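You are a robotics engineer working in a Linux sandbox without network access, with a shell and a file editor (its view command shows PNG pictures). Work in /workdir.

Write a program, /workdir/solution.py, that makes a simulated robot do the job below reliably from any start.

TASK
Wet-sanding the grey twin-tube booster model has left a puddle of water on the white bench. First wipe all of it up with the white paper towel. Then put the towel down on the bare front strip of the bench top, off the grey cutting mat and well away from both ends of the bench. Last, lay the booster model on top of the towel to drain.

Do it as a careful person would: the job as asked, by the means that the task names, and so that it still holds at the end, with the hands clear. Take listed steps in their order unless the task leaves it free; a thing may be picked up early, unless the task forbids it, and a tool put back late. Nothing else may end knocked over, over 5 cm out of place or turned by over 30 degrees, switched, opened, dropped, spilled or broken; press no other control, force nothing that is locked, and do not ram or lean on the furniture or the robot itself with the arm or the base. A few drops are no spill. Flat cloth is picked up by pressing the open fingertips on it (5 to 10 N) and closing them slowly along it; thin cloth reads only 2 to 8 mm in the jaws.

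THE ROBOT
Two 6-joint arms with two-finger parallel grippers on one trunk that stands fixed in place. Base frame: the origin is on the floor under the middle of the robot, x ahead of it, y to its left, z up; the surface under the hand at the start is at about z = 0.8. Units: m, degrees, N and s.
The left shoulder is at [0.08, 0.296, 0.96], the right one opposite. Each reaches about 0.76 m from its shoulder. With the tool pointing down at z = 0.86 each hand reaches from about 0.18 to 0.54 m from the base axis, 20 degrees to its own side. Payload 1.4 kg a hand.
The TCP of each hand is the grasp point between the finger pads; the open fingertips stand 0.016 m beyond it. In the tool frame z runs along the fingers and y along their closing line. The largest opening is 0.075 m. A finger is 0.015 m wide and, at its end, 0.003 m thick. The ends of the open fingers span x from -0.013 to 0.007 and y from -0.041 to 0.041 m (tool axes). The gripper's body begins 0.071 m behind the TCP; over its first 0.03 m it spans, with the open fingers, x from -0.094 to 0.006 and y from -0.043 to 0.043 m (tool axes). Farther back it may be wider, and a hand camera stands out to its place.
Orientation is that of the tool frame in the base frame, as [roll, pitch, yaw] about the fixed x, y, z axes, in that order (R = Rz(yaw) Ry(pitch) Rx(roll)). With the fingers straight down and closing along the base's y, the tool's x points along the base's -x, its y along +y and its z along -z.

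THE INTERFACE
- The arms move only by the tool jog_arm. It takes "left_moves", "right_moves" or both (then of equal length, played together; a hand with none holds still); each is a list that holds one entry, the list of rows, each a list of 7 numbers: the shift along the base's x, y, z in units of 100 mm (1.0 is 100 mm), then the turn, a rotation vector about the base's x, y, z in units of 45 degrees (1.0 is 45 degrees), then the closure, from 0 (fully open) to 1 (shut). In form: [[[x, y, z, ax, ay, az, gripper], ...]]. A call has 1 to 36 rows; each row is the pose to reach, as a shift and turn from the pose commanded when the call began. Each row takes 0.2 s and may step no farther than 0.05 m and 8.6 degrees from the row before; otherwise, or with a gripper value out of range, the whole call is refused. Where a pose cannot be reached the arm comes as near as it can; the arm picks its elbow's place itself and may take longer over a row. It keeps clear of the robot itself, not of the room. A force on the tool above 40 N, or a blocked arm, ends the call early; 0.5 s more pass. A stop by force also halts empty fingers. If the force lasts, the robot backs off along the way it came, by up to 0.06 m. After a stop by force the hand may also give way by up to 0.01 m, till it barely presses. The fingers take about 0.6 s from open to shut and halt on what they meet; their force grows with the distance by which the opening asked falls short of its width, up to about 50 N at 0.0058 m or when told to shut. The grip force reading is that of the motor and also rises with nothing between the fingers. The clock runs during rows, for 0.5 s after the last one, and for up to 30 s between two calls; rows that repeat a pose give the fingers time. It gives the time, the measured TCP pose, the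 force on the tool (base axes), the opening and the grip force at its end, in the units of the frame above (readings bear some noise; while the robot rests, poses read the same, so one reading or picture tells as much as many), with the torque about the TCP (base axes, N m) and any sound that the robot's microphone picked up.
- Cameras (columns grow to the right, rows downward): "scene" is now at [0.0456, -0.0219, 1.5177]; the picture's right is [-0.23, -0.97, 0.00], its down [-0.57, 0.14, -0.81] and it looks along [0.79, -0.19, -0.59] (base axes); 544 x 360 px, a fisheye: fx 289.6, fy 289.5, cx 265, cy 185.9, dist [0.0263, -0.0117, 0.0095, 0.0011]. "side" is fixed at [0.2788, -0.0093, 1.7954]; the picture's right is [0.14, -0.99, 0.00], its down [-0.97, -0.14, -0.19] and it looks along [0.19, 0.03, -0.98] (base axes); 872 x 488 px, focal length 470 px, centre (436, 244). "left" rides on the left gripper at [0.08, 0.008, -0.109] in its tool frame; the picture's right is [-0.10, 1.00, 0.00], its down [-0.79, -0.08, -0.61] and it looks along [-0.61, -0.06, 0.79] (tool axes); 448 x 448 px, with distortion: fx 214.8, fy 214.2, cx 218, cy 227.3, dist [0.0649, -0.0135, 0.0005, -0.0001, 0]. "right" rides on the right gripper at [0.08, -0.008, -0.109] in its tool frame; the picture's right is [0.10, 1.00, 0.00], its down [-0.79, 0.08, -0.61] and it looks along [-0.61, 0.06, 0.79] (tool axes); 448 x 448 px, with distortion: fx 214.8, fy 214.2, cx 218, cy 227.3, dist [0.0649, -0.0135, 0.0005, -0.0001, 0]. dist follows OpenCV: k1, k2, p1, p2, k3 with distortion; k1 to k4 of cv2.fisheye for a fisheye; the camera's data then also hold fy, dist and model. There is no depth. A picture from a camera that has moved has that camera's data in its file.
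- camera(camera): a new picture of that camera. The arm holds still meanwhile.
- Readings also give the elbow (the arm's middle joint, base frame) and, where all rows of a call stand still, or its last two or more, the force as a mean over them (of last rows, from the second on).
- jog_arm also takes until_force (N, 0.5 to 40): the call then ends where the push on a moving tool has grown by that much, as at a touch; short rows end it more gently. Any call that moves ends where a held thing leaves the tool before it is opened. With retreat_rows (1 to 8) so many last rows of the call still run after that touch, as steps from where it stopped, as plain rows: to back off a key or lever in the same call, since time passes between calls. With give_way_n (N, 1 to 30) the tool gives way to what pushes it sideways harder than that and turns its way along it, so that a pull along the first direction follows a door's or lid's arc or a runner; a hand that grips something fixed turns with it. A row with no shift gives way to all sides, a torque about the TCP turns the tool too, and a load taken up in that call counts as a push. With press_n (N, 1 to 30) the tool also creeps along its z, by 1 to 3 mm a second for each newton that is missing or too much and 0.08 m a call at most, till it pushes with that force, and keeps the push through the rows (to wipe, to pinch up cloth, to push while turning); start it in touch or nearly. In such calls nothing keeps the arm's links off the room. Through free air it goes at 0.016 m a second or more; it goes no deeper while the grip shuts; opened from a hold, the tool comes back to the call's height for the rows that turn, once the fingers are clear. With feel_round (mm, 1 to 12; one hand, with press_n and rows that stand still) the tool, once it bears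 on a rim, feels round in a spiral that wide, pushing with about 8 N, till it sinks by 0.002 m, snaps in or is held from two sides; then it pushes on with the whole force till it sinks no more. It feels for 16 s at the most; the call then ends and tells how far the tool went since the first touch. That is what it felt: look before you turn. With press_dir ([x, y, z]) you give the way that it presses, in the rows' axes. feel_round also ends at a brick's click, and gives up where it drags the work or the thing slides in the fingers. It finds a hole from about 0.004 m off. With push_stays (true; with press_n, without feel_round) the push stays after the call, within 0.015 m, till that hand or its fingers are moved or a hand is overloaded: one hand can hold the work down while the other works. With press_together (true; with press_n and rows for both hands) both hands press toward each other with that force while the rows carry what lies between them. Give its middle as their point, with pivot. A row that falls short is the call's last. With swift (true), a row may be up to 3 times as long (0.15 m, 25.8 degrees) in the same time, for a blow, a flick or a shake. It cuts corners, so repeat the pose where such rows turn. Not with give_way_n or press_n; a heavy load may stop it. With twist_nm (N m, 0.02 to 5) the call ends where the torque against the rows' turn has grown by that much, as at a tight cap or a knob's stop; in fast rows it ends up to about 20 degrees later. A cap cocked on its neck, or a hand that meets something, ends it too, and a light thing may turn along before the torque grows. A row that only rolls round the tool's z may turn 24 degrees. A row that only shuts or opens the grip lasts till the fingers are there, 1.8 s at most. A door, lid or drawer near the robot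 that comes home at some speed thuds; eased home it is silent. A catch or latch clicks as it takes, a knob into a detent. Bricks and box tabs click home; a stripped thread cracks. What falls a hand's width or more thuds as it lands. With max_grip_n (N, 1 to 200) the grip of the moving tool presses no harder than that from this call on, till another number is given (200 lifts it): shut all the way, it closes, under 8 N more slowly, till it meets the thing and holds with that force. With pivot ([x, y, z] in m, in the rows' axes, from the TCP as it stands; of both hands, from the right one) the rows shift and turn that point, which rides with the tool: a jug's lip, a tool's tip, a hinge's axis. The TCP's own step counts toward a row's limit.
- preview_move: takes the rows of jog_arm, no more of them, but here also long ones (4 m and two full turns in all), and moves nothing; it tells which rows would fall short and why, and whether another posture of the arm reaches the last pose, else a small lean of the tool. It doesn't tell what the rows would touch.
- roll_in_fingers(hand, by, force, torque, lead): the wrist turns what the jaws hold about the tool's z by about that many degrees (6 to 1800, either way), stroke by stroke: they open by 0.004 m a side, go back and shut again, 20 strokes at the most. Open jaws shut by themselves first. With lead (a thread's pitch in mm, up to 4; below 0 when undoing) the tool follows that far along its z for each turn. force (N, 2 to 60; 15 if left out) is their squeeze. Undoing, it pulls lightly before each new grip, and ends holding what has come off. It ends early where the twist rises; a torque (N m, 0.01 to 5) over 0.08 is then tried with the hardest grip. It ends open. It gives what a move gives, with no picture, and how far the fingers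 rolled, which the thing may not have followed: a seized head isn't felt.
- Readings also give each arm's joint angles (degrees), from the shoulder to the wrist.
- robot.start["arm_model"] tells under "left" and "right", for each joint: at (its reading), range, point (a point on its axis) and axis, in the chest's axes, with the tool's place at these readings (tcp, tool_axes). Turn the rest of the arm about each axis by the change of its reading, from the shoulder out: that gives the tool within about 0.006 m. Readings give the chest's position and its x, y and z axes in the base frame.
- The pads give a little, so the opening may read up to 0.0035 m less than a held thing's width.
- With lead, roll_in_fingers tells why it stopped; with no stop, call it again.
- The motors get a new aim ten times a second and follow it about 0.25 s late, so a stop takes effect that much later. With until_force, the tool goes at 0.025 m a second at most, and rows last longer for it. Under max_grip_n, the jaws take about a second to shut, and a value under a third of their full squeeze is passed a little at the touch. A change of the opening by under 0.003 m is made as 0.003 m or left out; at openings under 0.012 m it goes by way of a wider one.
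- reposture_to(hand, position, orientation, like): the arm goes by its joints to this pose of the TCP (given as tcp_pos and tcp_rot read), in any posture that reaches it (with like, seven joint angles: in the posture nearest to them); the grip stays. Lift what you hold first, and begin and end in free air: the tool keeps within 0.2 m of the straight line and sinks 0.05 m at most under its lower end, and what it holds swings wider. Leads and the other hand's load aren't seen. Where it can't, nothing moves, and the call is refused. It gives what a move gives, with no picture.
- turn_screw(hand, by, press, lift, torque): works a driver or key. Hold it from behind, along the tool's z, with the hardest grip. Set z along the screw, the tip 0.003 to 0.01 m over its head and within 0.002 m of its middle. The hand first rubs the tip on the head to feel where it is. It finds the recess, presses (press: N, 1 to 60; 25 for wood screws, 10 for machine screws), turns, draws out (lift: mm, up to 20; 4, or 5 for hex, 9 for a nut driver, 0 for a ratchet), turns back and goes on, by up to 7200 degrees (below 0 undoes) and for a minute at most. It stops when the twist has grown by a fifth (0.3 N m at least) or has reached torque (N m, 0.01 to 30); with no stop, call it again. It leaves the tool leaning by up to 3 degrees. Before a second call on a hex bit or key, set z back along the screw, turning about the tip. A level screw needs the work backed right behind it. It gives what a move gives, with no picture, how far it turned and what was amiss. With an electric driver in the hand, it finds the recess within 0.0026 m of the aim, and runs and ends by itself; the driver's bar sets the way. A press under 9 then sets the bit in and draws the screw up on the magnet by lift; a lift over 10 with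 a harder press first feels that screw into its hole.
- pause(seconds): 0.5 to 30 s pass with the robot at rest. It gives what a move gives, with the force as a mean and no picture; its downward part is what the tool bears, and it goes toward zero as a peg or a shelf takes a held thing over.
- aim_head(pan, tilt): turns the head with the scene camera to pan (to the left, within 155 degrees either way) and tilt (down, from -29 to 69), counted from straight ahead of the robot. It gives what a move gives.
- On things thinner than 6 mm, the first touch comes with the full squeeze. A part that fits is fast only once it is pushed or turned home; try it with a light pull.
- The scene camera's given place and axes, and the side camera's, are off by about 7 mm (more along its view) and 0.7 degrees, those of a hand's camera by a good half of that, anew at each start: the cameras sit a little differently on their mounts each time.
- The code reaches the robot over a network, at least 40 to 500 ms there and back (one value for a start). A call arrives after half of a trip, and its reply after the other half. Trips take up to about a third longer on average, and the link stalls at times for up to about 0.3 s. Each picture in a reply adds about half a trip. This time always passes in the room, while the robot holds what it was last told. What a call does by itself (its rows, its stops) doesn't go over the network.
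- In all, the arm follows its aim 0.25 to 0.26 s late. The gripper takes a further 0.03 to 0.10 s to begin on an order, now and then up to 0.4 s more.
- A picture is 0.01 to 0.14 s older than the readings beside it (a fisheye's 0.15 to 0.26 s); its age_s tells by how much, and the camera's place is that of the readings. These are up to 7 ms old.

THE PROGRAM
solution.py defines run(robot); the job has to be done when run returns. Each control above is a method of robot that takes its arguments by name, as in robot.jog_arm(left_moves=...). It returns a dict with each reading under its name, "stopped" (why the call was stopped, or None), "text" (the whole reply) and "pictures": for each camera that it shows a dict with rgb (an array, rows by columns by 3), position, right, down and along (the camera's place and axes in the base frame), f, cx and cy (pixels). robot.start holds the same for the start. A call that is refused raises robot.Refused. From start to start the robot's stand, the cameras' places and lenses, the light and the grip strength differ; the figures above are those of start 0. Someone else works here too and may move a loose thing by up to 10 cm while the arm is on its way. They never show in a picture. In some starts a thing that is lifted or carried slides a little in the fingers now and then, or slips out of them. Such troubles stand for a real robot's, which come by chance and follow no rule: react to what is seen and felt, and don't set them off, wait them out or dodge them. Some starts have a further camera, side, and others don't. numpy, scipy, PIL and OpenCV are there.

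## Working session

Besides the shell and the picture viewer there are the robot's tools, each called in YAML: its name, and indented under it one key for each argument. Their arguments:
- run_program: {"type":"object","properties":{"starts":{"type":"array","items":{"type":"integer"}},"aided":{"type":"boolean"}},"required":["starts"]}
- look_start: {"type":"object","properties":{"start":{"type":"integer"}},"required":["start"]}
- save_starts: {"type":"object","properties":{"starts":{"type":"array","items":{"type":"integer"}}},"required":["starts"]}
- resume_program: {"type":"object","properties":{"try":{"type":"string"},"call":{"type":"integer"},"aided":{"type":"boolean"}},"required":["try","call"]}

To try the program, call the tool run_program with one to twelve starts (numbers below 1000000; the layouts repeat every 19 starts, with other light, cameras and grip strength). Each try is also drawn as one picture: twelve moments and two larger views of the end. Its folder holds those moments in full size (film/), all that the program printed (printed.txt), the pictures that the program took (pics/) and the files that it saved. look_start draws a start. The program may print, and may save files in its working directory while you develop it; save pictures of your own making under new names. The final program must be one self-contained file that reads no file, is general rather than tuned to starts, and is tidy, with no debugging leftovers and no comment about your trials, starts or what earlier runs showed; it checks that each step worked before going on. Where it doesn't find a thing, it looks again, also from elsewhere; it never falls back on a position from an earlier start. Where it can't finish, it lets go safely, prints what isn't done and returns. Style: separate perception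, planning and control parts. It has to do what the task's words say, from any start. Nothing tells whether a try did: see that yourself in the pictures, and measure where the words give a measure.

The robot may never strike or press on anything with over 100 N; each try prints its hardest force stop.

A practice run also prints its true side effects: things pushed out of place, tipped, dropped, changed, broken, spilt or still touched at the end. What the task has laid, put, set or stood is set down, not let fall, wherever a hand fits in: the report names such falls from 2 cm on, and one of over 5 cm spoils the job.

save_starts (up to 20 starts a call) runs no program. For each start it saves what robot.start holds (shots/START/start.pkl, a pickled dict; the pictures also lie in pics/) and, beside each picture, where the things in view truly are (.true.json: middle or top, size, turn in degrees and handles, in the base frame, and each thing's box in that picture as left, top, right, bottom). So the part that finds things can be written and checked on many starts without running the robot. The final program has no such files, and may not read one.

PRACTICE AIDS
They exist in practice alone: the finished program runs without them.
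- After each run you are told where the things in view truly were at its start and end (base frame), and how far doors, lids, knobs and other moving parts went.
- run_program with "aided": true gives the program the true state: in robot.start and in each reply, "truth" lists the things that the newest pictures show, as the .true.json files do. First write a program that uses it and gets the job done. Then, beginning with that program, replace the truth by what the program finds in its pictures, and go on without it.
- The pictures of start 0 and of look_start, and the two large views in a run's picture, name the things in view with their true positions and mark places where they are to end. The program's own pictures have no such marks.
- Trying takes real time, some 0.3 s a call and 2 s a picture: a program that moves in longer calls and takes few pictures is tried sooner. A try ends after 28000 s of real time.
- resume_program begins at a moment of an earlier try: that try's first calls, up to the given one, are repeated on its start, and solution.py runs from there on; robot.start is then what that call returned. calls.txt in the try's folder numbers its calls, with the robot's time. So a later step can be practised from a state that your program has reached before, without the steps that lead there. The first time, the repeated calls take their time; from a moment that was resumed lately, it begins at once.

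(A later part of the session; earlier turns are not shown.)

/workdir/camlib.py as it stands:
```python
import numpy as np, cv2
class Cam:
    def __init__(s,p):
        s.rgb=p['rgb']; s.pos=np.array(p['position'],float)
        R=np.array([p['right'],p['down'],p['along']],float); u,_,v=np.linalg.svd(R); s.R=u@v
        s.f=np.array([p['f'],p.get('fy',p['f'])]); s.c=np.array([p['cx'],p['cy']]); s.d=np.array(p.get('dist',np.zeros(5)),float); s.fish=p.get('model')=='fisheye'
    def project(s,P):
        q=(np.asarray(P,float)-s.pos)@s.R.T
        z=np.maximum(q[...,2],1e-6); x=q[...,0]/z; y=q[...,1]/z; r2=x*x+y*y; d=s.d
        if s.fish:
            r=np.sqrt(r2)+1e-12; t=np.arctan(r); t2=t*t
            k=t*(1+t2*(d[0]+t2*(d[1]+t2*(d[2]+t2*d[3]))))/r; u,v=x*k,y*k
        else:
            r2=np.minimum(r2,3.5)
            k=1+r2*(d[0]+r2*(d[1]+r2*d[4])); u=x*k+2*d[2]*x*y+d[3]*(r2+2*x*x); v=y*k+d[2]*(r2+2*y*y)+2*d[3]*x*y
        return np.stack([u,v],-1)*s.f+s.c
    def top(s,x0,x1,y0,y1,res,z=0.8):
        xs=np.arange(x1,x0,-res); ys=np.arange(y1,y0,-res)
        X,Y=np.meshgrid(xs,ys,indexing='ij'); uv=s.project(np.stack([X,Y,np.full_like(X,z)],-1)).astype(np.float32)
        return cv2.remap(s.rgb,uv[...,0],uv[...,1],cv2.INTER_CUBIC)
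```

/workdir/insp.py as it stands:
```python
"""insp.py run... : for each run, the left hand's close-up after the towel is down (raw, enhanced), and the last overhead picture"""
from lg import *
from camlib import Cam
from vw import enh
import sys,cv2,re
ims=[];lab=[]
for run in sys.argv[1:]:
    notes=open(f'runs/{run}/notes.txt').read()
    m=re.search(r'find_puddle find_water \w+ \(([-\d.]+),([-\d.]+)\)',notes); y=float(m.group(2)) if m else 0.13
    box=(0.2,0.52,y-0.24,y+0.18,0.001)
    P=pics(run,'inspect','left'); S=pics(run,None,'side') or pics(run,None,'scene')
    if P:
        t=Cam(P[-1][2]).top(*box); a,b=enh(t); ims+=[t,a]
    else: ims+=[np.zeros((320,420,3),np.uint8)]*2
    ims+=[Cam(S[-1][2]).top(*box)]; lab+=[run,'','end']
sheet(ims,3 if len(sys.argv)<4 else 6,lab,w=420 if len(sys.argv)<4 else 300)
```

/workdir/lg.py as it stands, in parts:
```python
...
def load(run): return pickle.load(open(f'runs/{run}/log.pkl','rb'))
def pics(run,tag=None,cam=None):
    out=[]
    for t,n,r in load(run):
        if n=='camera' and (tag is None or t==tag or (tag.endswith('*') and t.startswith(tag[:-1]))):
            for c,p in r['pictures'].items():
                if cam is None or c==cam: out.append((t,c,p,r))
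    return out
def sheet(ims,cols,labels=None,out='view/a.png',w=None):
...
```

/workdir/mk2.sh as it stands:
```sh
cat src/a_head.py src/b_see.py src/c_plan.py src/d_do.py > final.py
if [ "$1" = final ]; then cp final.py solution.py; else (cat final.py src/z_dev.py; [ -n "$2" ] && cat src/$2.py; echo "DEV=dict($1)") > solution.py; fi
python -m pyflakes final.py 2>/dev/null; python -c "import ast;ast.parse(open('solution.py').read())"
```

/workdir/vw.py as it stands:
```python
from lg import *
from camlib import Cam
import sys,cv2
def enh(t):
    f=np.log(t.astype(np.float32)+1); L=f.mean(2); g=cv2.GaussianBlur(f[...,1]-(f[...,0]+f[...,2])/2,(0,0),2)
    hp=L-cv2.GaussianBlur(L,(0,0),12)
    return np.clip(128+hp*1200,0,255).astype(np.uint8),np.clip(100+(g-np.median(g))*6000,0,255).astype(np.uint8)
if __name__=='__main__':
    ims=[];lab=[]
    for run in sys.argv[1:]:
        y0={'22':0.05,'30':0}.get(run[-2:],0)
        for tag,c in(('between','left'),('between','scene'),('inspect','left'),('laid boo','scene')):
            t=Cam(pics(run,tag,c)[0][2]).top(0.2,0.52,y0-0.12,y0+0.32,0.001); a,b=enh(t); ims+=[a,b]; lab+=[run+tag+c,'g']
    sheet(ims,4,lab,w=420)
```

resume_program:
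  try: "039_start42"
  call: 57

```text
start 42: the program ran to its end; ended at 152 s after 24 calls; force stops 0; side effects: none; picture: runs/042_start42/film.png
truly, at the start (base frame, m): paper towel middle [0.61, -0.16, 0.802], its own corners [[0.475, -0.246, 0.803], [0.754, -0.229, 0.803], [0.745, -0.074, 0.802], [0.466, -0.091, 0.803]], 100% lying open; bench front top [0.345, -0.05, 0.8], turned -90.0 degrees; twin booster model middle [0.603, 0.046, 0.818], turned -126.0 degrees; display base middle [0.58, -0.325, 0.81], turned -90.0 degrees; unpainted model wing middle [0.55, 0.375, 0.802], turned -95.0 degrees; black clamp handle middle [0.625, 0.305, 0.807], turned to -0.0 degrees (shut 0.0, open 40.0); curled sandpaper middle [0.66, 0.023, 0.804], its own corners [[0.66, 0.052, 0.802], [0.634, 0.012, 0.802], [0.661, -0.006, 0.802], [0.687, 0.035, 0.802]], 100% lying open; spring clamp middle [0.637, 0.317, 0.807], turned -52.0 degrees; flat sandpaper middle [0.656, 0.301, 0.8], its own corners [[0.629, 0.316, 0.8], [0.651, 0.271, 0.8], [0.682, 0.286, 0.8], [0.66, 0.331, 0.8]], 100% lying open; cutting mat middle [0.672, 0.001, 0.801], turned -90.0 degrees; stirring stick middle [0.515, 0.47, 0.801], turned -87.0 degrees; wide brush middle [0.593, -0.417, 0.804], turned 1.0 degrees
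truly, at the end (base frame, m): paper towel middle [0.304, 0.025, 0.802], its own corners [[0.363, -0.088, 0.807], [0.352, 0.154, 0.8], [0.242, 0.131, 0.8], [0.256, -0.09, 0.806]], 46% lying open; bench front top [0.345, -0.05, 0.8], turned -90.0 degrees; twin booster model middle [0.314, 0.016, 0.817], turned -87.0 degrees; stirring stick middle [0.515, 0.47, 0.801], turned -87.0 degrees; unpainted model wing middle [0.55, 0.375, 0.802], turned -95.0 degrees; paint shaker plug middle [0.35, 0.803, 0.88], turned 0.0 degrees; paint shaker cord middle [0.466, 0.704, 0.807]; coarse sanding stick middle [0.575, 0.52, 0.804], turned -93.0 degrees; wide brush middle [0.593, -0.417, 0.804], turned 1.0 degrees; booth fan switch middle [0.604, -0.536, 0.831], turned to -13.0 degrees (shut -13.0, open 13.0); round brush middle [0.601, -0.444, 0.804], turned 4.0 degrees; display base middle [0.58, -0.325, 0.81], turned -90.0 degrees; fine brush middle [0.61, -0.477, 0.804], turned 7.0 degrees; booth light switch middle [0.604, -0.564, 0.831], turned to -13.0 degrees (shut -13.0, open 13.0); reflector lamp plug middle [0.465, 0.803, 0.88], turned 0.0 degrees; vice jaw middle [0.282, -0.84, 0.85], slid to 0.0 (shut 0.0, open 0.08)
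truly, parts that move: black clamp handle turns from 0 (shut) to 40 (open) degrees: -0 at the start, -0 to -0 on the way, -0 at the end; booth fan switch turns from -13 (shut) to 13 (open) degrees: -13 at the start, -13 to -13 on the way, -13 at the end; booth light switch turns from -13 (shut) to 13 (open) degrees: -13 at the start, -13 to -13 on the way, -13 at the end; vice jaw slides from 0 (shut) to 80 (open) mm: 0 at the start, 0 to 0 on the way, 0 at the end; vice screw bar turns from 0 (shut) to 200 (open) degrees: 0 at the start, 0 to 0 on the way, 0 at the end
{} cuts 0 real 50
```

```bash
cd /workdir && cat runs/042_start42/notes.txt && cat lg.py && python - <<'E'
from lg import *
L=load('042_start42')
for i,(t,n,r) in enumerate(L):
    if n=='preview_move': print(i,t,r['text'][:300])
    if n=='jog_arm': print(i,t,r['clock'],r['left_tcp_pos'],r['left_tcp_rot'],r['left_joint angles'],r['left_opening'])
E
```

```text
4 0  find_strip scene [ 0.211  0.52  -0.855  0.846]
4 0  find_laid_towel scene (0.322,0.034) a90 s0.0174 [0.267 0.078]
4 0  find_laid_towel side (0.324,0.030) a90 s0.0164 [0.259 0.07 ]
4 0  towel (0.322,0.034) a90 s0.0174 [0.267 0.078]
6 0 move_booster find_booster scene (0.626,0.049) a53 s0.891 [0.222 0.074]
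6 0 move_booster find_booster side (0.614,0.053) a54 s0.942 [0.222 0.074]
6 0 move_booster find_moved_towel scene None
6 0 move_booster find_moved_towel side None
9 126.3 grasp find_booster hand (0.605,0.038) a46 s0.973 [0.222 0.074]
11 128.1 grasp find_booster hand (0.608,0.038) a49 s0.988 [0.222 0.074]
13 131.3 grasp find_booster hand (0.610,0.030) a51 s0.983 [0.222 0.074]
13 131.3 grasp miss 0.0011 0.0032
15 135.4 grasp ->  (0.622,0.045) a51 s0 []
19 144.7 set_down ->  True
22 151.5 release ->  None
24 151.5 move_booster find_booster scene (0.329,0.017) a-87 s0.939 [0.222 0.074]
24 151.5 move_booster find_booster side (0.326,0.017) a-87 s0.922 [0.222 0.074]
24 151.5 move_booster find_moved_towel scene None
24 151.5 move_booster find_moved_towel side None
24 151.5 move_booster ->  None
import pickle,numpy as np
from PIL import Image, ImageDraw
def load(run): return pickle.load(open(f'runs/{run}/log.pkl','rb'))
def pics(run,tag=None,cam=None):
    out=[]
    for t,n,r in load(run):
        if n=='camera' and (tag is None or t==tag or (tag.endswith('*') and t.startswith(tag[:-1]))):
            for c,p in r['pictures'].items():
                if cam is None or c==cam: out.append((t,c,p,r))
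    return out
def sheet(ims,cols,labels=None,out='view/a.png',w=None):
    ims=[Image.fromarray(np.ascontiguousarray(i)).convert('RGB') for i in ims]
    if w: ims=[i.resize((w,i.height*w//i.width),Image.BICUBIC) for i in ims]
    W=max(i.width for i in ims); H=max(i.height for i in ims)
    S=Image.new('RGB',(W*cols,H*((len(ims)+cols-1)//cols)))
    for k,i in enumerate(ims):
        if labels: ImageDraw.Draw(i).text((3,3),str(labels[k]),fill=(255,0,0))
        S.paste(i,(W*(k%cols),H*(k//cols)))
    S.save(out)
def truth(r,n):
    for t in r.get('truth',[]):
        if t['name']==n: return t
7 move_booster every row is in reach
8 grasp 126.3 [0.5571, 0.0994, 0.9405] [159.6, -0.5, 54.4] [25.7, 40.7, 0.0, 61.9, 57.2, 87.0, -99.4] 0.0455
10 grasp 128.1 [0.5809, 0.0842, 0.8748] [160.0, -0.7, 46.2] [25.0, 49.4, 0.0, 61.5, 49.9, 84.3, -107.9] 0.0455
12 grasp 131.3 [0.6015, 0.0679, 0.8258] [159.7, -0.5, 49.0] [26.0, 59.5, 0.0, 54.0, 46.7, 85.3, -104.3] 0.0455
14 grasp 132.4 [0.6017, 0.0681, 0.8268] [159.6, -0.5, 49.0] [26.0, 59.2, 0.0, 54.4, 46.4, 85.3, -104.3] 0.0455
15 grasp 135.4 [0.5999, 0.0693, 0.8246] [159.8, -0.5, 49.0] [26.0, 59.0, 0.0, 55.2, 46.1, 85.3, -104.3] 0.0299
16 set_down 137.1 [0.594, 0.0717, 0.8571] [162.0, 0.1, 49.0] [26.0, 58.5, 0.0, 48.0, 56.1, 85.3, -104.3] 0.0299
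17 set_down 140.8 [0.2925, 0.0379, 0.8592] [161.1, -0.7, 86.9] [60.0, 21.3, 0.0, 110.1, 38.6, 106.1, -34.7] 0.0299
18 set_down 143.7 [0.296, 0.0312, 0.8264] [158.8, 0.0, 86.9] [60.7, 25.3, 0.0, 113.4, 29.4, 107.8, -34.3] 0.0299
19 set_down 144.7 [0.2963, 0.0328, 0.8271] [158.9, -0.2, 87.0] [60.6, 25.2, 0.0, 113.4, 29.8, 107.8, -34.3] 0.0299
20 release 146.3 [0.2967, 0.0332, 0.8274] [158.8, -0.3, 87.0] [60.6, 25.2, 0.0, 113.4, 29.9, 107.9, -34.3] 0.0418
21 release 148.1 [0.2693, 0.0395, 0.8869] [160.2, -1.2, 86.9] [63.7, 16.7, 0.0, 109.8, 44.6, 107.7, -31.0] 0.0418
22 release 151.5 [0.2485, 0.4515, 1.0004] [179.7, -0.4, 179.7] [-32.8, 1.4, 0.0, 98.7, 80.1, 90.5, -33.1] 0.0418
```

```bash
cd /workdir && sh mk2.sh "inspect=1,noside=1" && ls shots/*/pics/*side.png | wc -l; ls shots | wc -l
```

```text
79
79
```

run_program:
  starts: [144,106,126,20,149,7]

```text
start 144: the program ran to its end; ended at 143 s after 71 calls; force stops 0; side effects: none; picture: runs/043_start144/film.png
truly, at the start (base frame, m): paper towel middle [0.61, -0.11, 0.802], its own corners [[0.475, -0.196, 0.803], [0.754, -0.179, 0.803], [0.745, -0.024, 0.802], [0.466, -0.041, 0.803]], 100% lying open; bench front top [0.345, 0.0, 0.8], turned -90.0 degrees; twin booster model middle [0.603, 0.096, 0.818], turned -126.0 degrees; display base middle [0.58, -0.275, 0.81], turned -90.0 degrees; curled sandpaper middle [0.66, 0.073, 0.804], its own corners [[0.66, 0.102, 0.802], [0.634, 0.062, 0.802], [0.661, 0.044, 0.802], [0.687, 0.085, 0.802]], 100% lying open; wide brush middle [0.593, -0.367, 0.804], turned 1.0 degrees; unpainted model wing middle [0.55, 0.425, 0.802], turned -95.0 degrees; black clamp handle middle [0.625, 0.355, 0.807], turned to -0.0 degrees (shut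 0.0, open 40.0); cutting mat middle [0.672, 0.051, 0.801], turned -90.0 degrees; round brush middle [0.601, -0.394, 0.804], turned 4.0 degrees; spring clamp middle [0.637, 0.367, 0.807], turned -52.0 degrees
truly, at the end (base frame, m): paper towel middle [0.311, 0.067, 0.802], its own corners [[0.356, -0.065, 0.8], [0.348, 0.197, 0.801], [0.26, 0.178, 0.802], [0.265, -0.053, 0.808]], 48% lying open; bench front top [0.345, 0.0, 0.8], turned -90.0 degrees; twin booster model middle [0.317, 0.05, 0.817], turned -86.0 degrees; stirring stick middle [0.515, 0.52, 0.801], turned -87.0 degrees; unpainted model wing middle [0.55, 0.425, 0.802], turned -95.0 degrees; vice jaw middle [0.282, -0.79, 0.85], slid to 0.0 (shut 0.0, open 0.08); vice screw bar middle [0.195, -0.79, 0.846], turned to 0.0 degrees (shut 0.0, open 200.0); booth fan switch middle [0.604, -0.486, 0.831], turned to -13.0 degrees (shut -13.0, open 13.0); coarse sanding stick middle [0.575, 0.57, 0.804], turned -93.0 degrees; round brush middle [0.601, -0.394, 0.804], turned 4.0 degrees; fine brush middle [0.61, -0.427, 0.804], turned 7.0 degrees; wide brush middle [0.593, -0.367, 0.804], turned 1.0 degrees; display base middle [0.58, -0.275, 0.81], turned -90.0 degrees; paint shaker cord middle [0.466, 0.754, 0.807]; paint shaker plug middle [0.35, 0.853, 0.88], turned 0.0 degrees; black clamp handle middle [0.625, 0.355, 0.807], turned to -0.0 degrees (shut 0.0, open 40.0)
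truly, parts that move: black clamp handle turns from 0 (shut) to 40 (open) degrees: -0 at the start, -0 to -0 on the way, -0 at the end; vice jaw slides from 0 (shut) to 80 (open) mm: 0 at the start, 0 to 0 on the way, 0 at the end; vice screw bar turns from 0 (shut) to 200 (open) degrees: 0 at the start, 0 to 0 on the way, 0 at the end; booth fan switch turns from -13 (shut) to 13 (open) degrees: -13 at the start, -13 to -13 on the way, -13 at the end; shaker switch turns from -13 (shut) to 13 (open) degrees: -13 at the start, -13 to -13 on the way, -13 at the end; booth light switch turns from -13 (shut) to 13 (open) degrees: -13 at the start, -13 to -13 on the way, -13 at the end
Done.
{} cuts 0 real 641

start 106: the program ran to its end; ended at 204 s after 84 calls; force stops 0; side effects: none; picture: runs/043_start106/film.png
truly, at the start (base frame, m): paper towel middle [0.61, -0.11, 0.802], its own corners [[0.475, -0.196, 0.803], [0.754, -0.179, 0.803], [0.745, -0.024, 0.802], [0.466, -0.041, 0.803]], 100% lying open; bench front top [0.345, 0.0, 0.8], turned -90.0 degrees; twin booster model middle [0.603, 0.096, 0.818], turned -126.0 degrees; display base middle [0.58, -0.275, 0.81], turned -90.0 degrees; curled sandpaper middle [0.66, 0.073, 0.804], its own corners [[0.66, 0.102, 0.802], [0.634, 0.062, 0.802], [0.661, 0.044, 0.802], [0.687, 0.085, 0.802]], 100% lying open; wide brush middle [0.593, -0.367, 0.804], turned 1.0 degrees; cutting mat middle [0.672, 0.051, 0.801], turned -90.0 degrees; unpainted model wing middle [0.55, 0.425, 0.802], turned -95.0 degrees; black clamp handle middle [0.625, 0.355, 0.807], turned to -0.0 degrees (shut 0.0, open 40.0); round brush middle [0.601, -0.394, 0.804], turned 4.0 degrees
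truly, at the end (base frame, m): paper towel middle [0.313, 0.06, 0.801], its own corners [[0.343, -0.076, 0.8], [0.375, 0.177, 0.812], [0.266, 0.192, 0.802], [0.268, -0.061, 0.8]], 52% lying open; bench front top [0.345, 0.0, 0.8], turned -90.0 degrees; twin booster model middle [0.319, 0.045, 0.817], turned -91.0 degrees; stirring stick middle [0.515, 0.52, 0.801], turned -87.0 degrees; unpainted model wing middle [0.55, 0.425, 0.802], turned -95.0 degrees; vice jaw middle [0.282, -0.79, 0.85], slid to 0.0 (shut 0.0, open 0.08); vice screw bar middle [0.195, -0.79, 0.846], turned to 0.0 degrees (shut 0.0, open 200.0); booth fan switch middle [0.604, -0.486, 0.831], turned to -13.0 degrees (shut -13.0, open 13.0); booth light switch middle [0.604, -0.514, 0.831], turned to -13.0 degrees (shut -13.0, open 13.0); round brush middle [0.601, -0.394, 0.804], turned 4.0 degrees; coarse sanding stick middle [0.575, 0.57, 0.804], turned -93.0 degrees; fine brush middle [0.61, -0.427, 0.804], turned 7.0 degrees; wide brush middle [0.593, -0.367, 0.804], turned 1.0 degrees; display base middle [0.58, -0.275, 0.81], turned -90.0 degrees; paint shaker cord middle [0.466, 0.754, 0.807]; shaker switch middle [0.598, 0.616, 0.832], turned to -13.0 degrees (shut -13.0, open 13.0)
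truly, parts that move: black clamp handle turns from 0 (shut) to 40 (open) degrees: -0 at the start, -0 to -0 on the way, -0 at the end; vice jaw slides from 0 (shut) to 80 (open) mm: 0 at the start, 0 to 0 on the way, 0 at the end; vice screw bar turns from 0 (shut) to 200 (open) degrees: 0 at the start, 0 to 0 on the way, 0 at the end; booth fan switch turns from -13 (shut) to 13 (open) degrees: -13 at the start, -13 to -13 on the way, -13 at the end; booth light switch turns from -13 (shut) to 13 (open) degrees: -13 at the start, -13 to -13 on the way, -13 at the end; shaker switch turns from -13 (shut) to 13 (open) degrees: -13 at the start, -13 to -13 on the way, -13 at the end
Done.
{} cuts 4 real 692

start 126: the program ran to its end; ended at 159 s after 78 calls; force stops 0; side effects: none; picture: runs/043_start126/film.png
truly, at the start (base frame, m): paper towel middle [0.61, -0.06, 0.802], its own corners [[0.475, -0.146, 0.803], [0.754, -0.129, 0.803], [0.745, 0.026, 0.802], [0.466, 0.009, 0.803]], 100% lying open; bench front top [0.345, 0.05, 0.8], turned -90.0 degrees; twin booster model middle [0.603, 0.146, 0.818], turned -126.0 degrees; unpainted model wing middle [0.55, 0.475, 0.802], turned -95.0 degrees; display base middle [0.58, -0.225, 0.81], turned -90.0 degrees; black clamp handle middle [0.625, 0.405, 0.807], turned to -0.0 degrees (shut 0.0, open 40.0); curled sandpaper middle [0.66, 0.123, 0.804], its own corners [[0.66, 0.152, 0.802], [0.634, 0.112, 0.802], [0.661, 0.094, 0.802], [0.687, 0.135, 0.802]], 100% lying open; spring clamp middle [0.637, 0.417, 0.807], turned -52.0 degrees; flat sandpaper middle [0.656, 0.401, 0.8], its own corners [[0.629, 0.416, 0.8], [0.651, 0.371, 0.8], [0.682, 0.386, 0.8], [0.66, 0.431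, 0.8]], 100% lying open; cutting mat middle [0.672, 0.101, 0.801], turned -90.0 degrees; stirring stick middle [0.515, 0.57, 0.801], turned -87.0 degrees; wide brush middle [0.593, -0.317, 0.804], turned 1.0 degrees
truly, at the end (base frame, m): paper towel middle [0.317, 0.094, 0.801], its own corners [[0.357, -0.036, 0.8], [0.371, 0.224, 0.807], [0.262, 0.224, 0.8], [0.27, -0.022, 0.817]], 57% lying open; bench front top [0.345, 0.05, 0.8], turned -90.0 degrees; twin booster model middle [0.32, 0.13, 0.817], turned -92.0 degrees; vice jaw middle [0.282, -0.74, 0.85], slid to 0.0 (shut 0.0, open 0.08); stirring stick middle [0.515, 0.57, 0.801], turned -87.0 degrees; unpainted model wing middle [0.55, 0.475, 0.802], turned -95.0 degrees; booth fan switch middle [0.604, -0.436, 0.831], turned to -13.0 degrees (shut -13.0, open 13.0); booth light switch middle [0.604, -0.464, 0.831], turned to -13.0 degrees (shut -13.0, open 13.0); fine brush middle [0.61, -0.377, 0.804], turned 7.0 degrees; round brush middle [0.601, -0.344, 0.804], turned 4.0 degrees; wide brush middle [0.593, -0.317, 0.804], turned 1.0 degrees; coarse sanding stick middle [0.575, 0.62, 0.804], turned -93.0 degrees; black clamp handle middle [0.625, 0.405, 0.807], turned to -0.0 degrees (shut 0.0, open 40.0); display base middle [0.58, -0.225, 0.81], turned -90.0 degrees; spring clamp middle [0.637, 0.417, 0.807], turned -52.0 degrees
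truly, parts that move: black clamp handle turns from 0 (shut) to 40 (open) degrees: -0 at the start, -0 to -0 on the way, -0 at the end; vice jaw slides from 0 (shut) to 80 (open) mm: 0 at the start, 0 to 0 on the way, 0 at the end; vice screw bar turns from 0 (shut) to 200 (open) degrees: 0 at the start, 0 to 0 on the way, 0 at the end; booth fan switch turns from -13 (shut) to 13 (open) degrees: -13 at the start, -13 to -13 on the way, -13 at the end; booth light switch turns from -13 (shut) to 13 (open) degrees: -13 at the start, -13 to -13 on the way, -13 at the end; shaker switch turns from -13 (shut) to 13 (open) degrees: -13 at the start, -13 to -13 on the way, -13 at the end
Done.
{} cuts 2 real 649

start 20: the program ran to its end; ended at 146 s after 73 calls; force stops 0; side effects: none; picture: runs/043_start20/film.png
truly, at the start (base frame, m): paper towel middle [0.61, -0.16, 0.802], its own corners [[0.475, -0.246, 0.803], [0.754, -0.229, 0.803], [0.745, -0.074, 0.802], [0.466, -0.091, 0.803]], 100% lying open; bench front top [0.345, -0.05, 0.8], turned -90.0 degrees; twin booster model middle [0.603, 0.046, 0.818], turned -126.0 degrees; display base middle [0.58, -0.325, 0.81], turned -90.0 degrees; unpainted model wing middle [0.55, 0.375, 0.802], turned -95.0 degrees; black clamp handle middle [0.625, 0.305, 0.807], turned to -0.0 degrees (shut 0.0, open 40.0); curled sandpaper middle [0.66, 0.023, 0.804], its own corners [[0.66, 0.052, 0.802], [0.634, 0.012, 0.802], [0.661, -0.006, 0.802], [0.687, 0.035, 0.802]], 100% lying open; cutting mat middle [0.672, 0.001, 0.801], turned -90.0 degrees; spring clamp middle [0.637, 0.317, 0.807], turned -52.0 degrees; flat sandpaper middle [0.656, 0.301, 0.8], its own corners [[0.629, 0.316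, 0.8], [0.651, 0.271, 0.8], [0.682, 0.286, 0.8], [0.66, 0.331, 0.8]], 100% lying open; stirring stick middle [0.515, 0.47, 0.801], turned -87.0 degrees
truly, at the end (base frame, m): paper towel middle [0.305, 0.015, 0.802], its own corners [[0.345, -0.111, 0.806], [0.355, 0.138, 0.815], [0.26, 0.135, 0.807], [0.252, -0.086, 0.806]], 48% lying open; bench front top [0.345, -0.05, 0.8], turned -90.0 degrees; twin booster model middle [0.313, 0.01, 0.817], turned -94.0 degrees; stirring stick middle [0.515, 0.47, 0.801], turned -87.0 degrees; unpainted model wing middle [0.55, 0.375, 0.802], turned -95.0 degrees; paint shaker plug middle [0.35, 0.803, 0.88], turned 0.0 degrees; coarse sanding stick middle [0.575, 0.52, 0.804], turned -93.0 degrees; paint shaker cord middle [0.466, 0.704, 0.807]; booth fan switch middle [0.604, -0.536, 0.831], turned to -13.0 degrees (shut -13.0, open 13.0); wide brush middle [0.593, -0.417, 0.804], turned 1.0 degrees; round brush middle [0.601, -0.444, 0.804], turned 4.0 degrees; display base middle [0.58, -0.325, 0.81], turned -90.0 degrees; fine brush middle [0.61, -0.477, 0.804], turned 7.0 degrees; vice jaw middle [0.282, -0.84, 0.85], slid to 0.0 (shut 0.0, open 0.08); vice screw bar middle [0.195, -0.84, 0.846], turned to 0.0 degrees (shut 0.0, open 200.0); black clamp handle middle [0.625, 0.305, 0.807], turned to -0.0 degrees (shut 0.0, open 40.0)
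truly, parts that move: black clamp handle turns from 0 (shut) to 40 (open) degrees: -0 at the start, -0 to -0 on the way, -0 at the end; shaker switch turns from -13 (shut) to 13 (open) degrees: -13 at the start, -13 to -13 on the way, -13 at the end; booth light switch turns from -13 (shut) to 13 (open) degrees: -13 at the start, -13 to -13 on the way, -13 at the end; booth fan switch turns from -13 (shut) to 13 (open) degrees: -13 at the start, -13 to -13 on the way, -13 at the end; vice jaw slides from 0 (shut) to 80 (open) mm: 0 at the start, 0 to 0 on the way, 0 at the end; vice screw bar turns from 0 (shut) to 200 (open) degrees: 0 at the start, 0 to 0 on the way, 0 at the end
Done.
{} cuts 0 real 616

start 149: the program ran to its end; ended at 152 s after 70 calls; force stops 0; side effects: none; picture: runs/043_start149/film.png
truly, at the start (base frame, m): paper towel middle [0.61, -0.11, 0.802], its own corners [[0.475, -0.196, 0.803], [0.754, -0.179, 0.803], [0.745, -0.024, 0.802], [0.466, -0.041, 0.803]], 100% lying open; bench front top [0.345, 0.0, 0.8], turned -90.0 degrees; twin booster model middle [0.603, 0.096, 0.818], turned -126.0 degrees; display base middle [0.58, -0.275, 0.81], turned -90.0 degrees; curled sandpaper middle [0.66, 0.073, 0.804], its own corners [[0.66, 0.102, 0.802], [0.634, 0.062, 0.802], [0.661, 0.044, 0.802], [0.687, 0.085, 0.802]], 100% lying open; unpainted model wing middle [0.55, 0.425, 0.802], turned -95.0 degrees; wide brush middle [0.593, -0.367, 0.804], turned 1.0 degrees; black clamp handle middle [0.625, 0.355, 0.807], turned to -0.0 degrees (shut 0.0, open 40.0); cutting mat middle [0.672, 0.051, 0.801], turned -90.0 degrees; round brush middle [0.601, -0.394, 0.804], turned 4.0 degrees; spring clamp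 middle [0.637, 0.367, 0.807], turned -52.0 degrees; flat sandpaper middle [0.656, 0.351, 0.8], its own corners [[0.629, 0.366, 0.8], [0.651, 0.321, 0.8], [0.682, 0.336, 0.8], [0.66, 0.381, 0.8]], 100% lying open
truly, at the end (base frame, m): paper towel middle [0.308, 0.071, 0.801], its own corners [[0.364, -0.05, 0.8], [0.345, 0.203, 0.8], [0.248, 0.18, 0.8], [0.261, -0.042, 0.81]], 54% lying open; bench front top [0.345, 0.0, 0.8], turned -90.0 degrees; twin booster model middle [0.316, 0.068, 0.817], turned -92.0 degrees; stirring stick middle [0.515, 0.52, 0.801], turned -87.0 degrees; unpainted model wing middle [0.55, 0.425, 0.802], turned -95.0 degrees; vice jaw middle [0.282, -0.79, 0.85], slid to 0.0 (shut 0.0, open 0.08); vice screw bar middle [0.195, -0.79, 0.846], turned to 0.0 degrees (shut 0.0, open 200.0); booth fan switch middle [0.604, -0.486, 0.831], turned to -13.0 degrees (shut -13.0, open 13.0); coarse sanding stick middle [0.575, 0.57, 0.804], turned -93.0 degrees; round brush middle [0.601, -0.394, 0.804], turned 4.0 degrees; fine brush middle [0.61, -0.427, 0.804], turned 7.0 degrees; wide brush middle [0.593, -0.367, 0.804], turned 1.0 degrees; display base middle [0.58, -0.275, 0.81], turned -90.0 degrees; shaker switch middle [0.598, 0.616, 0.832], turned to -13.0 degrees (shut -13.0, open 13.0); paint shaker cord middle [0.466, 0.754, 0.807]; black clamp handle middle [0.625, 0.355, 0.807], turned to -0.0 degrees (shut 0.0, open 40.0)
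truly, parts that move: black clamp handle turns from 0 (shut) to 40 (open) degrees: -0 at the start, -0 to -0 on the way, -0 at the end; vice jaw slides from 0 (shut) to 80 (open) mm: 0 at the start, 0 to 0 on the way, 0 at the end; vice screw bar turns from 0 (shut) to 200 (open) degrees: 0 at the start, 0 to 0 on the way, 0 at the end; booth fan switch turns from -13 (shut) to 13 (open) degrees: -13 at the start, -13 to -13 on the way, -13 at the end; booth light switch turns from -13 (shut) to 13 (open) degrees: -13 at the start, -13 to -13 on the way, -13 at the end; shaker switch turns from -13 (shut) to 13 (open) degrees: -13 at the start, -13 to -13 on the way, -13 at the end
Done.
{} cuts 0 real 760

start 7: the program ran to its end; ended at 170 s after 77 calls; force stops 0; side effects: none; picture: runs/043_start7/film.png
truly, at the start (base frame, m): paper towel middle [0.61, -0.16, 0.802], its own corners [[0.475, -0.246, 0.803], [0.754, -0.229, 0.803], [0.745, -0.074, 0.802], [0.466, -0.091, 0.803]], 100% lying open; bench front top [0.345, -0.05, 0.8], turned -90.0 degrees; twin booster model middle [0.603, 0.046, 0.818], turned -126.0 degrees; display base middle [0.58, -0.325, 0.81], turned -90.0 degrees; unpainted model wing middle [0.55, 0.375, 0.802], turned -95.0 degrees; curled sandpaper middle [0.66, 0.023, 0.804], its own corners [[0.66, 0.052, 0.802], [0.634, 0.012, 0.802], [0.661, -0.006, 0.802], [0.687, 0.035, 0.802]], 100% lying open; black clamp handle middle [0.625, 0.305, 0.807], turned to -0.0 degrees (shut 0.0, open 40.0); cutting mat middle [0.672, 0.001, 0.801], turned -90.0 degrees; spring clamp middle [0.637, 0.317, 0.807], turned -52.0 degrees; flat sandpaper middle [0.656, 0.301, 0.8], its own corners [[0.629, 0.316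, 0.8], [0.651, 0.271, 0.8], [0.682, 0.286, 0.8], [0.66, 0.331, 0.8]], 100% lying open; wide brush middle [0.593, -0.417, 0.804], turned 1.0 degrees; stirring stick middle [0.515, 0.47, 0.801], turned -87.0 degrees
truly, at the end (base frame, m): paper towel middle [0.308, 0.017, 0.801], its own corners [[0.359, -0.119, 0.81], [0.364, 0.151, 0.801], [0.255, 0.139, 0.8], [0.242, -0.094, 0.803]], 58% lying open; bench front top [0.345, -0.05, 0.8], turned -90.0 degrees; twin booster model middle [0.317, 0.004, 0.817], turned -95.0 degrees; stirring stick middle [0.515, 0.47, 0.801], turned -87.0 degrees; unpainted model wing middle [0.55, 0.375, 0.802], turned -95.0 degrees; paint shaker plug middle [0.35, 0.803, 0.88], turned 0.0 degrees; coarse sanding stick middle [0.575, 0.52, 0.804], turned -93.0 degrees; paint shaker cord middle [0.466, 0.704, 0.807]; shaker switch middle [0.598, 0.566, 0.832], turned to -13.0 degrees (shut -13.0, open 13.0); wide brush middle [0.593, -0.417, 0.804], turned 1.0 degrees; display base middle [0.58, -0.325, 0.81], turned -90.0 degrees; round brush middle [0.601, -0.444, 0.804], turned 4.0 degrees; booth fan switch middle [0.604, -0.536, 0.831], turned to -13.0 degrees (shut -13.0, open 13.0); fine brush middle [0.61, -0.477, 0.804], turned 7.0 degrees; booth light switch middle [0.604, -0.564, 0.831], turned to -13.0 degrees (shut -13.0, open 13.0); reflector lamp plug middle [0.465, 0.803, 0.88], turned 0.0 degrees
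truly, parts that move: black clamp handle turns from 0 (shut) to 40 (open) degrees: -0 at the start, -0 to -0 on the way, -0 at the end; shaker switch turns from -13 (shut) to 13 (open) degrees: -13 at the start, -13 to -13 on the way, -13 at the end; booth fan switch turns from -13 (shut) to 13 (open) degrees: -13 at the start, -13 to -13 on the way, -13 at the end; booth light switch turns from -13 (shut) to 13 (open) degrees: -13 at the start, -13 to -13 on the way, -13 at the end; vice jaw slides from 0 (shut) to 80 (open) mm: 0 at the start, 0 to 0 on the way, 0 at the end; vice screw bar turns from 0 (shut) to 200 (open) degrees: 0 at the start, 0 to 0 on the way, 0 at the end
Done.
{} cuts 2 real 712
```

```bash
cd /workdir && python insp.py 043_start144 043_start106 043_start126 043_start20 043_start149 043_start7 && for s in 106 126 7; do echo == $s; cat runs/043_start$s/notes.txt; done
```

```text
== 106
6 7.8 get_ready find_strip scene [ 0.205  0.517 -0.822  0.846]
6 7.8 get_ready ->  None
6 7.8 get_ready mounts {'left': array([3., 0., 2.]), 'right': array([2., 0., 2.])}
7 7.8 take_first_corner find_flat_towel scene (0.281,0.044) a-90 s0.414 [0.28  0.155]
8 12.3 take_first_corner CUT None ['right hand out of reach, approached as far as the arm can: row 9 (row 9: joint 4 at its end (1 is at the shoulder); short by 0.017 m and 1.0 degrees)']
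9 12.3 take_first_corner find_flat_towel hand (0.719,-0.281) a-4 s0.209 [0.28  0.155]
11 19.4 take_first_corner CUT None ['left hand out of reach, approached as far as the arm can: row 11 (row 11: joint 4 at its end (1 is at the shoulder); short by 0.01 m and 1.0 degrees)']
12 19.4 take_first_corner find_flat_towel hand (0.428,0.068) a87 s0.253 [0.28  0.155]
14 23.5 take_first_corner find_flat_towel scene (0.281,0.034) a-90 s0.402 [0.28  0.155]
15 27.1 take_first_corner CUT None ['left hand out of reach, approached as far as the arm can: row 8 (row 8: joint 4 at its end (1 is at the shoulder); short by 0.011 m and 0.0 degrees)']
16 27.1 take_first_corner find_flat_towel hand (0.592,0.376) a-2 s0.298 [0.28  0.155]
18 34.0 take_first_corner CUT None ['right hand out of reach, approached as far as the arm can: row 12 (row 12: joint 4 at its end (1 is at the shoulder); short by 0.01 m and 1.0 degrees)']
19 34.0 take_first_corner find_flat_towel hand (0.613,-0.105) a3 s0.667 [0.28  0.155]
23 42.1 pinch find_corner hand (0.472,-0.036) a3 s0.884 []
25 44.5 pinch find_corner hand (0.471,-0.039) a6 s0.649 []
25 44.5 pinch find_corner scene (0.472,-0.043) a5 s0 []
28 51.5 level_fingers -> right None
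30 57.8 pinch_up -> right True
30 57.8 pinch -> right (0.471,-0.039) a6 s0.649 []
31 65.0 take_first_corner ->  None
31 65.0 find_puddle find_strip scene [ 0.205  0.517 -0.822  0.846]
31 65.0 find_puddle find_water scene (0.375,0.132) a0 s0.0022 [0.056 0.068]
31 65.0 find_puddle ->  None
32 65.0 take_second_corner find_corner scene (0.319,-0.074) a-86 s0.92 []
35 70.4 pinch find_corner hand (0.316,-0.065) a-89 s0.993 []
37 72.6 pinch find_corner hand (0.318,-0.068) a-91 s0.846 []
37 72.6 pinch find_corner scene (0.318,-0.076) a-85 s0.92 []
40 79.6 level_fingers -> left None
42 85.6 pinch_up -> left True
42 85.6 pinch -> left (0.318,-0.068) a-91 s0.846 []
42 85.6 take_second_corner -> right None
55 134.2 wipe find_drops hand 0.0
56 134.2 wipe find_drops hand 0.0
59 151.6 wipe ->  None
63 158.9 put_towel_down find_laid_towel scene (0.328,0.067) a89 s0.0197 [0.277 0.079]
63 158.9 put_towel_down find_water scene None
63 158.9 put_towel_down ->  True
63 158.9 put_towel_down shifts {'scene': array([-0.,  8.,  0.])} towel (0.328,0.067) a89 s0.0197 [0.277 0.079]
67 165.6 move_booster find_booster scene (0.626,0.111) a57 s0.878 [0.222 0.074]
67 165.6 move_booster find_moved_towel scene None
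70 171.8 grasp find_booster hand (0.609,0.099) a56 s0.973 [0.222 0.074]
72 174.6 grasp find_booster hand (0.611,0.096) a56 s0.983 [0.222 0.074]
74 178.7 grasp find_booster hand (0.613,0.091) a55 s0.981 [0.222 0.074]
74 178.7 grasp miss 0.0006 0.0022
76 184.2 grasp ->  (0.626,0.110) a55 s0 []
80 195.1 set_down ->  True
83 203.0 release ->  None
84 203.0 move_booster find_booster scene (0.326,0.054) a-91 s0.94 [0.222 0.074]
84 203.0 move_booster find_moved_towel scene None
84 203.0 move_booster ->  None
== 126
6 5.9 get_ready find_strip scene [ 0.193  0.502 -0.699  0.843]
6 5.9 get_ready ->  None
6 5.9 get_ready mounts {'left': array([ 2., -3.,  1.]), 'right': array([3., 0., 2.])}
7 5.9 take_first_corner find_flat_towel scene (0.268,-0.088) a-90 s0.382 [0.28  0.155]
8 9.2 take_first_corner CUT None ['right hand out of reach, approached as far as the arm can: row 9 (row 9: joint 4 at its end (1 is at the shoulder); short by 0.011 m and 0.0 degrees)']
9 9.2 take_first_corner find_flat_towel hand (0.620,-0.034) a10 s0.465 [0.28  0.155]
13 15.5 pinch find_corner hand (0.497,0.041) a8 s0.909 []
14 17.0 pinch CUT None ["right hand out of reach, approached as far as the arm can: row 3 (row 3: the arm can't take that pose from this posture; short by 0.01 m and 0.0 degrees)"]
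15 17.0 pinch find_corner hand (0.484,0.033) a6 s0.9 []
15 17.0 pinch find_corner scene (0.485,0.016) a4 s0 []
18 22.7 level_fingers -> right None
20 27.2 pinch_up -> right True
20 27.2 pinch -> right (0.484,0.033) a6 s0.9 []
21 34.4 take_first_corner ->  None
21 34.4 find_puddle find_strip scene [ 0.193  0.502 -0.699  0.843]
21 34.4 find_puddle find_water scene (0.345,0.163) a0 s6.5e-06 [0.004 0.002]
23 37.1 find_puddle find_water hand (0.343,0.179) a0 s0.00257 [0.056 0.07 ]
24 39.9 find_puddle ->  None
25 39.9 take_second_corner find_corner scene (0.318,0.018) a-89 s0 []
25 39.9 take_second_corner find_laid_towel scene None
28 43.5 pinch find_corner hand (0.282,-0.018) a-82 s0.989 []
30 45.3 pinch find_corner hand (0.287,-0.010) a-82 s0.979 []
30 45.3 pinch find_corner scene (0.287,-0.010) a-82 s0 []
34 52.1 level_fingers -> left None
36 57.0 pinch_up -> left True
36 57.0 pinch -> left (0.287,-0.010) a-82 s0.979 []
36 57.0 take_second_corner -> right None
49 101.6 wipe find_drops hand 1.2e-05
50 101.6 wipe find_drops hand 5.6e-05
53 117.0 wipe ->  None
57 123.4 put_towel_down find_laid_towel scene None
57 123.4 put_towel_down find_water scene None
57 123.4 put_towel_down ->  True
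57 123.4 put_towel_down shifts {'scene': array([0., 0., 0.])} towel (0.319,0.126) a90 s0 [0.256 0.095]
61 128.3 move_booster find_booster scene (0.607,0.135) a55 s0.856 [0.222 0.074]
61 128.3 move_booster find_moved_towel scene None
64 133.4 grasp find_booster hand (0.584,0.144) a59 s0.989 [0.222 0.074]
66 135.3 grasp find_booster hand (0.583,0.139) a60 s0.985 [0.222 0.074]
68 138.6 grasp find_booster hand (0.570,0.129) a57 s0.984 [0.222 0.074]
68 138.6 grasp miss -0.0023 -0.0103
70 143.2 grasp ->  (0.583,0.149) a57 s0 []
74 152.0 set_down ->  True
77 158.7 release ->  None
78 158.7 move_booster find_booster scene (0.318,0.119) a87 s0.9 [0.222 0.074]
78 158.7 move_booster find_moved_towel scene None
78 158.7 move_booster ->  None
== 7
6 6.0 get_ready find_strip scene [ 0.211  0.517 -0.93   0.837]
6 6.0 get_ready ->  None
6 6.0 get_ready mounts {'left': array([ 0., -2.,  0.]), 'right': array([ 1., -1.,  1.])}
7 6.0 take_first_corner find_flat_towel scene (0.287,0.062) a-90 s0.398 [0.28  0.155]
8 9.6 take_first_corner CUT None ['right hand out of reach, approached as far as the arm can: row 9 (row 9: joint 4 at its end (1 is at the shoulder); short by 0.02 m and 1.0 degrees)']
9 9.6 take_first_corner find_flat_towel hand (0.608,-0.153) a6 s0.376 [0.28  0.155]
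11 15.5 take_first_corner CUT None ['left hand out of reach, approached as far as the arm can: row 11 (row 11: joint 4 at its end (1 is at the shoulder); short by 0.011 m and 1.0 degrees)']
12 15.5 take_first_corner find_flat_towel hand (0.433,0.054) a-90 s0.231 [0.28  0.155]
14 18.8 take_first_corner find_flat_towel scene (0.627,-0.149) a4 s0.563 [0.28  0.155]
17 22.8 pinch find_corner hand (0.464,-0.090) a5 s0.988 []
19 24.5 pinch find_corner hand (0.465,-0.087) a6 s0.915 []
19 24.5 pinch find_corner scene (0.482,-0.081) a0 s0.532 []
22 30.2 level_fingers -> right None
24 35.6 pinch_up -> right True
24 35.6 pinch -> right (0.465,-0.087) a6 s0.915 []
25 43.0 take_first_corner ->  None
25 43.0 find_puddle find_strip scene [ 0.193  0.499 -0.936  0.831]
25 43.0 find_puddle find_water scene (0.363,0.078) a0 s0.00264 [0.058 0.072]
25 43.0 find_puddle ->  None
26 43.0 take_second_corner find_corner scene (0.320,-0.093) a-83 s0.781 []
29 47.3 pinch find_corner hand (0.326,-0.100) a-84 s0.972 []
31 49.0 pinch find_corner hand (0.326,-0.099) a-85 s1 []
31 49.0 pinch find_corner scene (0.337,-0.087) a-83 s0.781 []
33 53.6 level_fingers -> left None
35 59.0 pinch_up -> left True
35 59.0 pinch -> left (0.326,-0.099) a-85 s1 []
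35 59.0 take_second_corner -> right None
48 103.9 wipe find_drops hand 0.0
49 103.9 wipe find_drops hand 0.0
52 119.3 wipe ->  None
56 130.7 put_towel_down find_laid_towel scene (0.320,0.008) a88 s0.0212 [0.264 0.085]
56 130.7 put_towel_down find_water scene None
56 130.7 put_towel_down ->  True
56 130.7 put_towel_down shifts {'scene': array([-11., -12.,   0.])} towel (0.320,0.008) a88 s0.0212 [0.264 0.085]
60 137.1 move_booster find_booster scene (0.615,0.047) a57 s0.914 [0.222 0.074]
60 137.1 move_booster find_moved_towel scene None
63 142.4 grasp find_booster hand (0.617,0.043) a55 s0.991 [0.222 0.074]
65 144.5 grasp find_booster hand (0.611,0.039) a53 s0.993 [0.222 0.074]
67 147.9 grasp find_booster hand (0.610,0.030) a54 s0.987 [0.222 0.074]
67 147.9 grasp miss 0.0013 0.0074
69 152.7 grasp ->  (0.620,0.044) a54 s0 []
73 162.3 set_down ->  True
76 169.5 release ->  None
77 169.5 move_booster find_booster scene (0.319,-0.003) a85 s0.929 [0.222 0.074]
77 169.5 move_booster find_moved_towel scene None
77 169.5 move_booster ->  None
```

View /workdir/view/a.png

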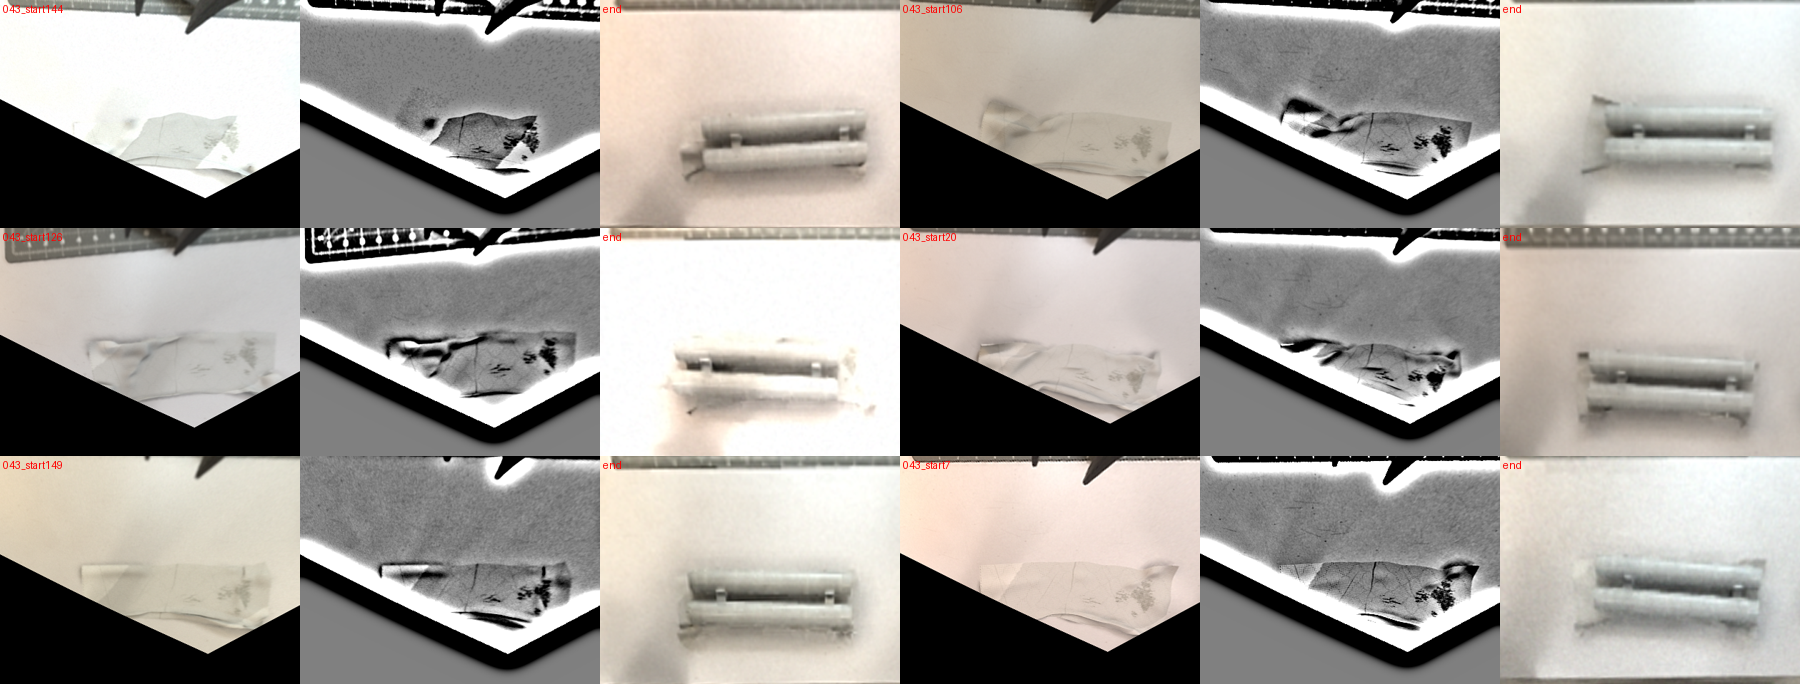

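```bash
cd /workdir && python - <<'E'
from lg import *
ims=[];lab=[]
for s in (106,126,7,144,20,149):
    P=pics(f'043_start{s}','take_first_corner','scene')
    for p in P[:1]: ims.append(p[2]['rgb']); lab.append(s)
sheet(ims,3,lab,w=640)
E
grep -h find_flat runs/043_start{144,20,149}/notes.txt
```

```text
7 5.6 take_first_corner find_flat_towel scene (0.609,-0.108) a4 s0.812 [0.28  0.155]
7 5.5 take_first_corner find_flat_towel scene (0.597,-0.154) a4 s0.8 [0.28  0.155]
7 5.9 take_first_corner find_flat_towel scene (0.610,-0.109) a4 s0.549 [0.28  0.155]
```

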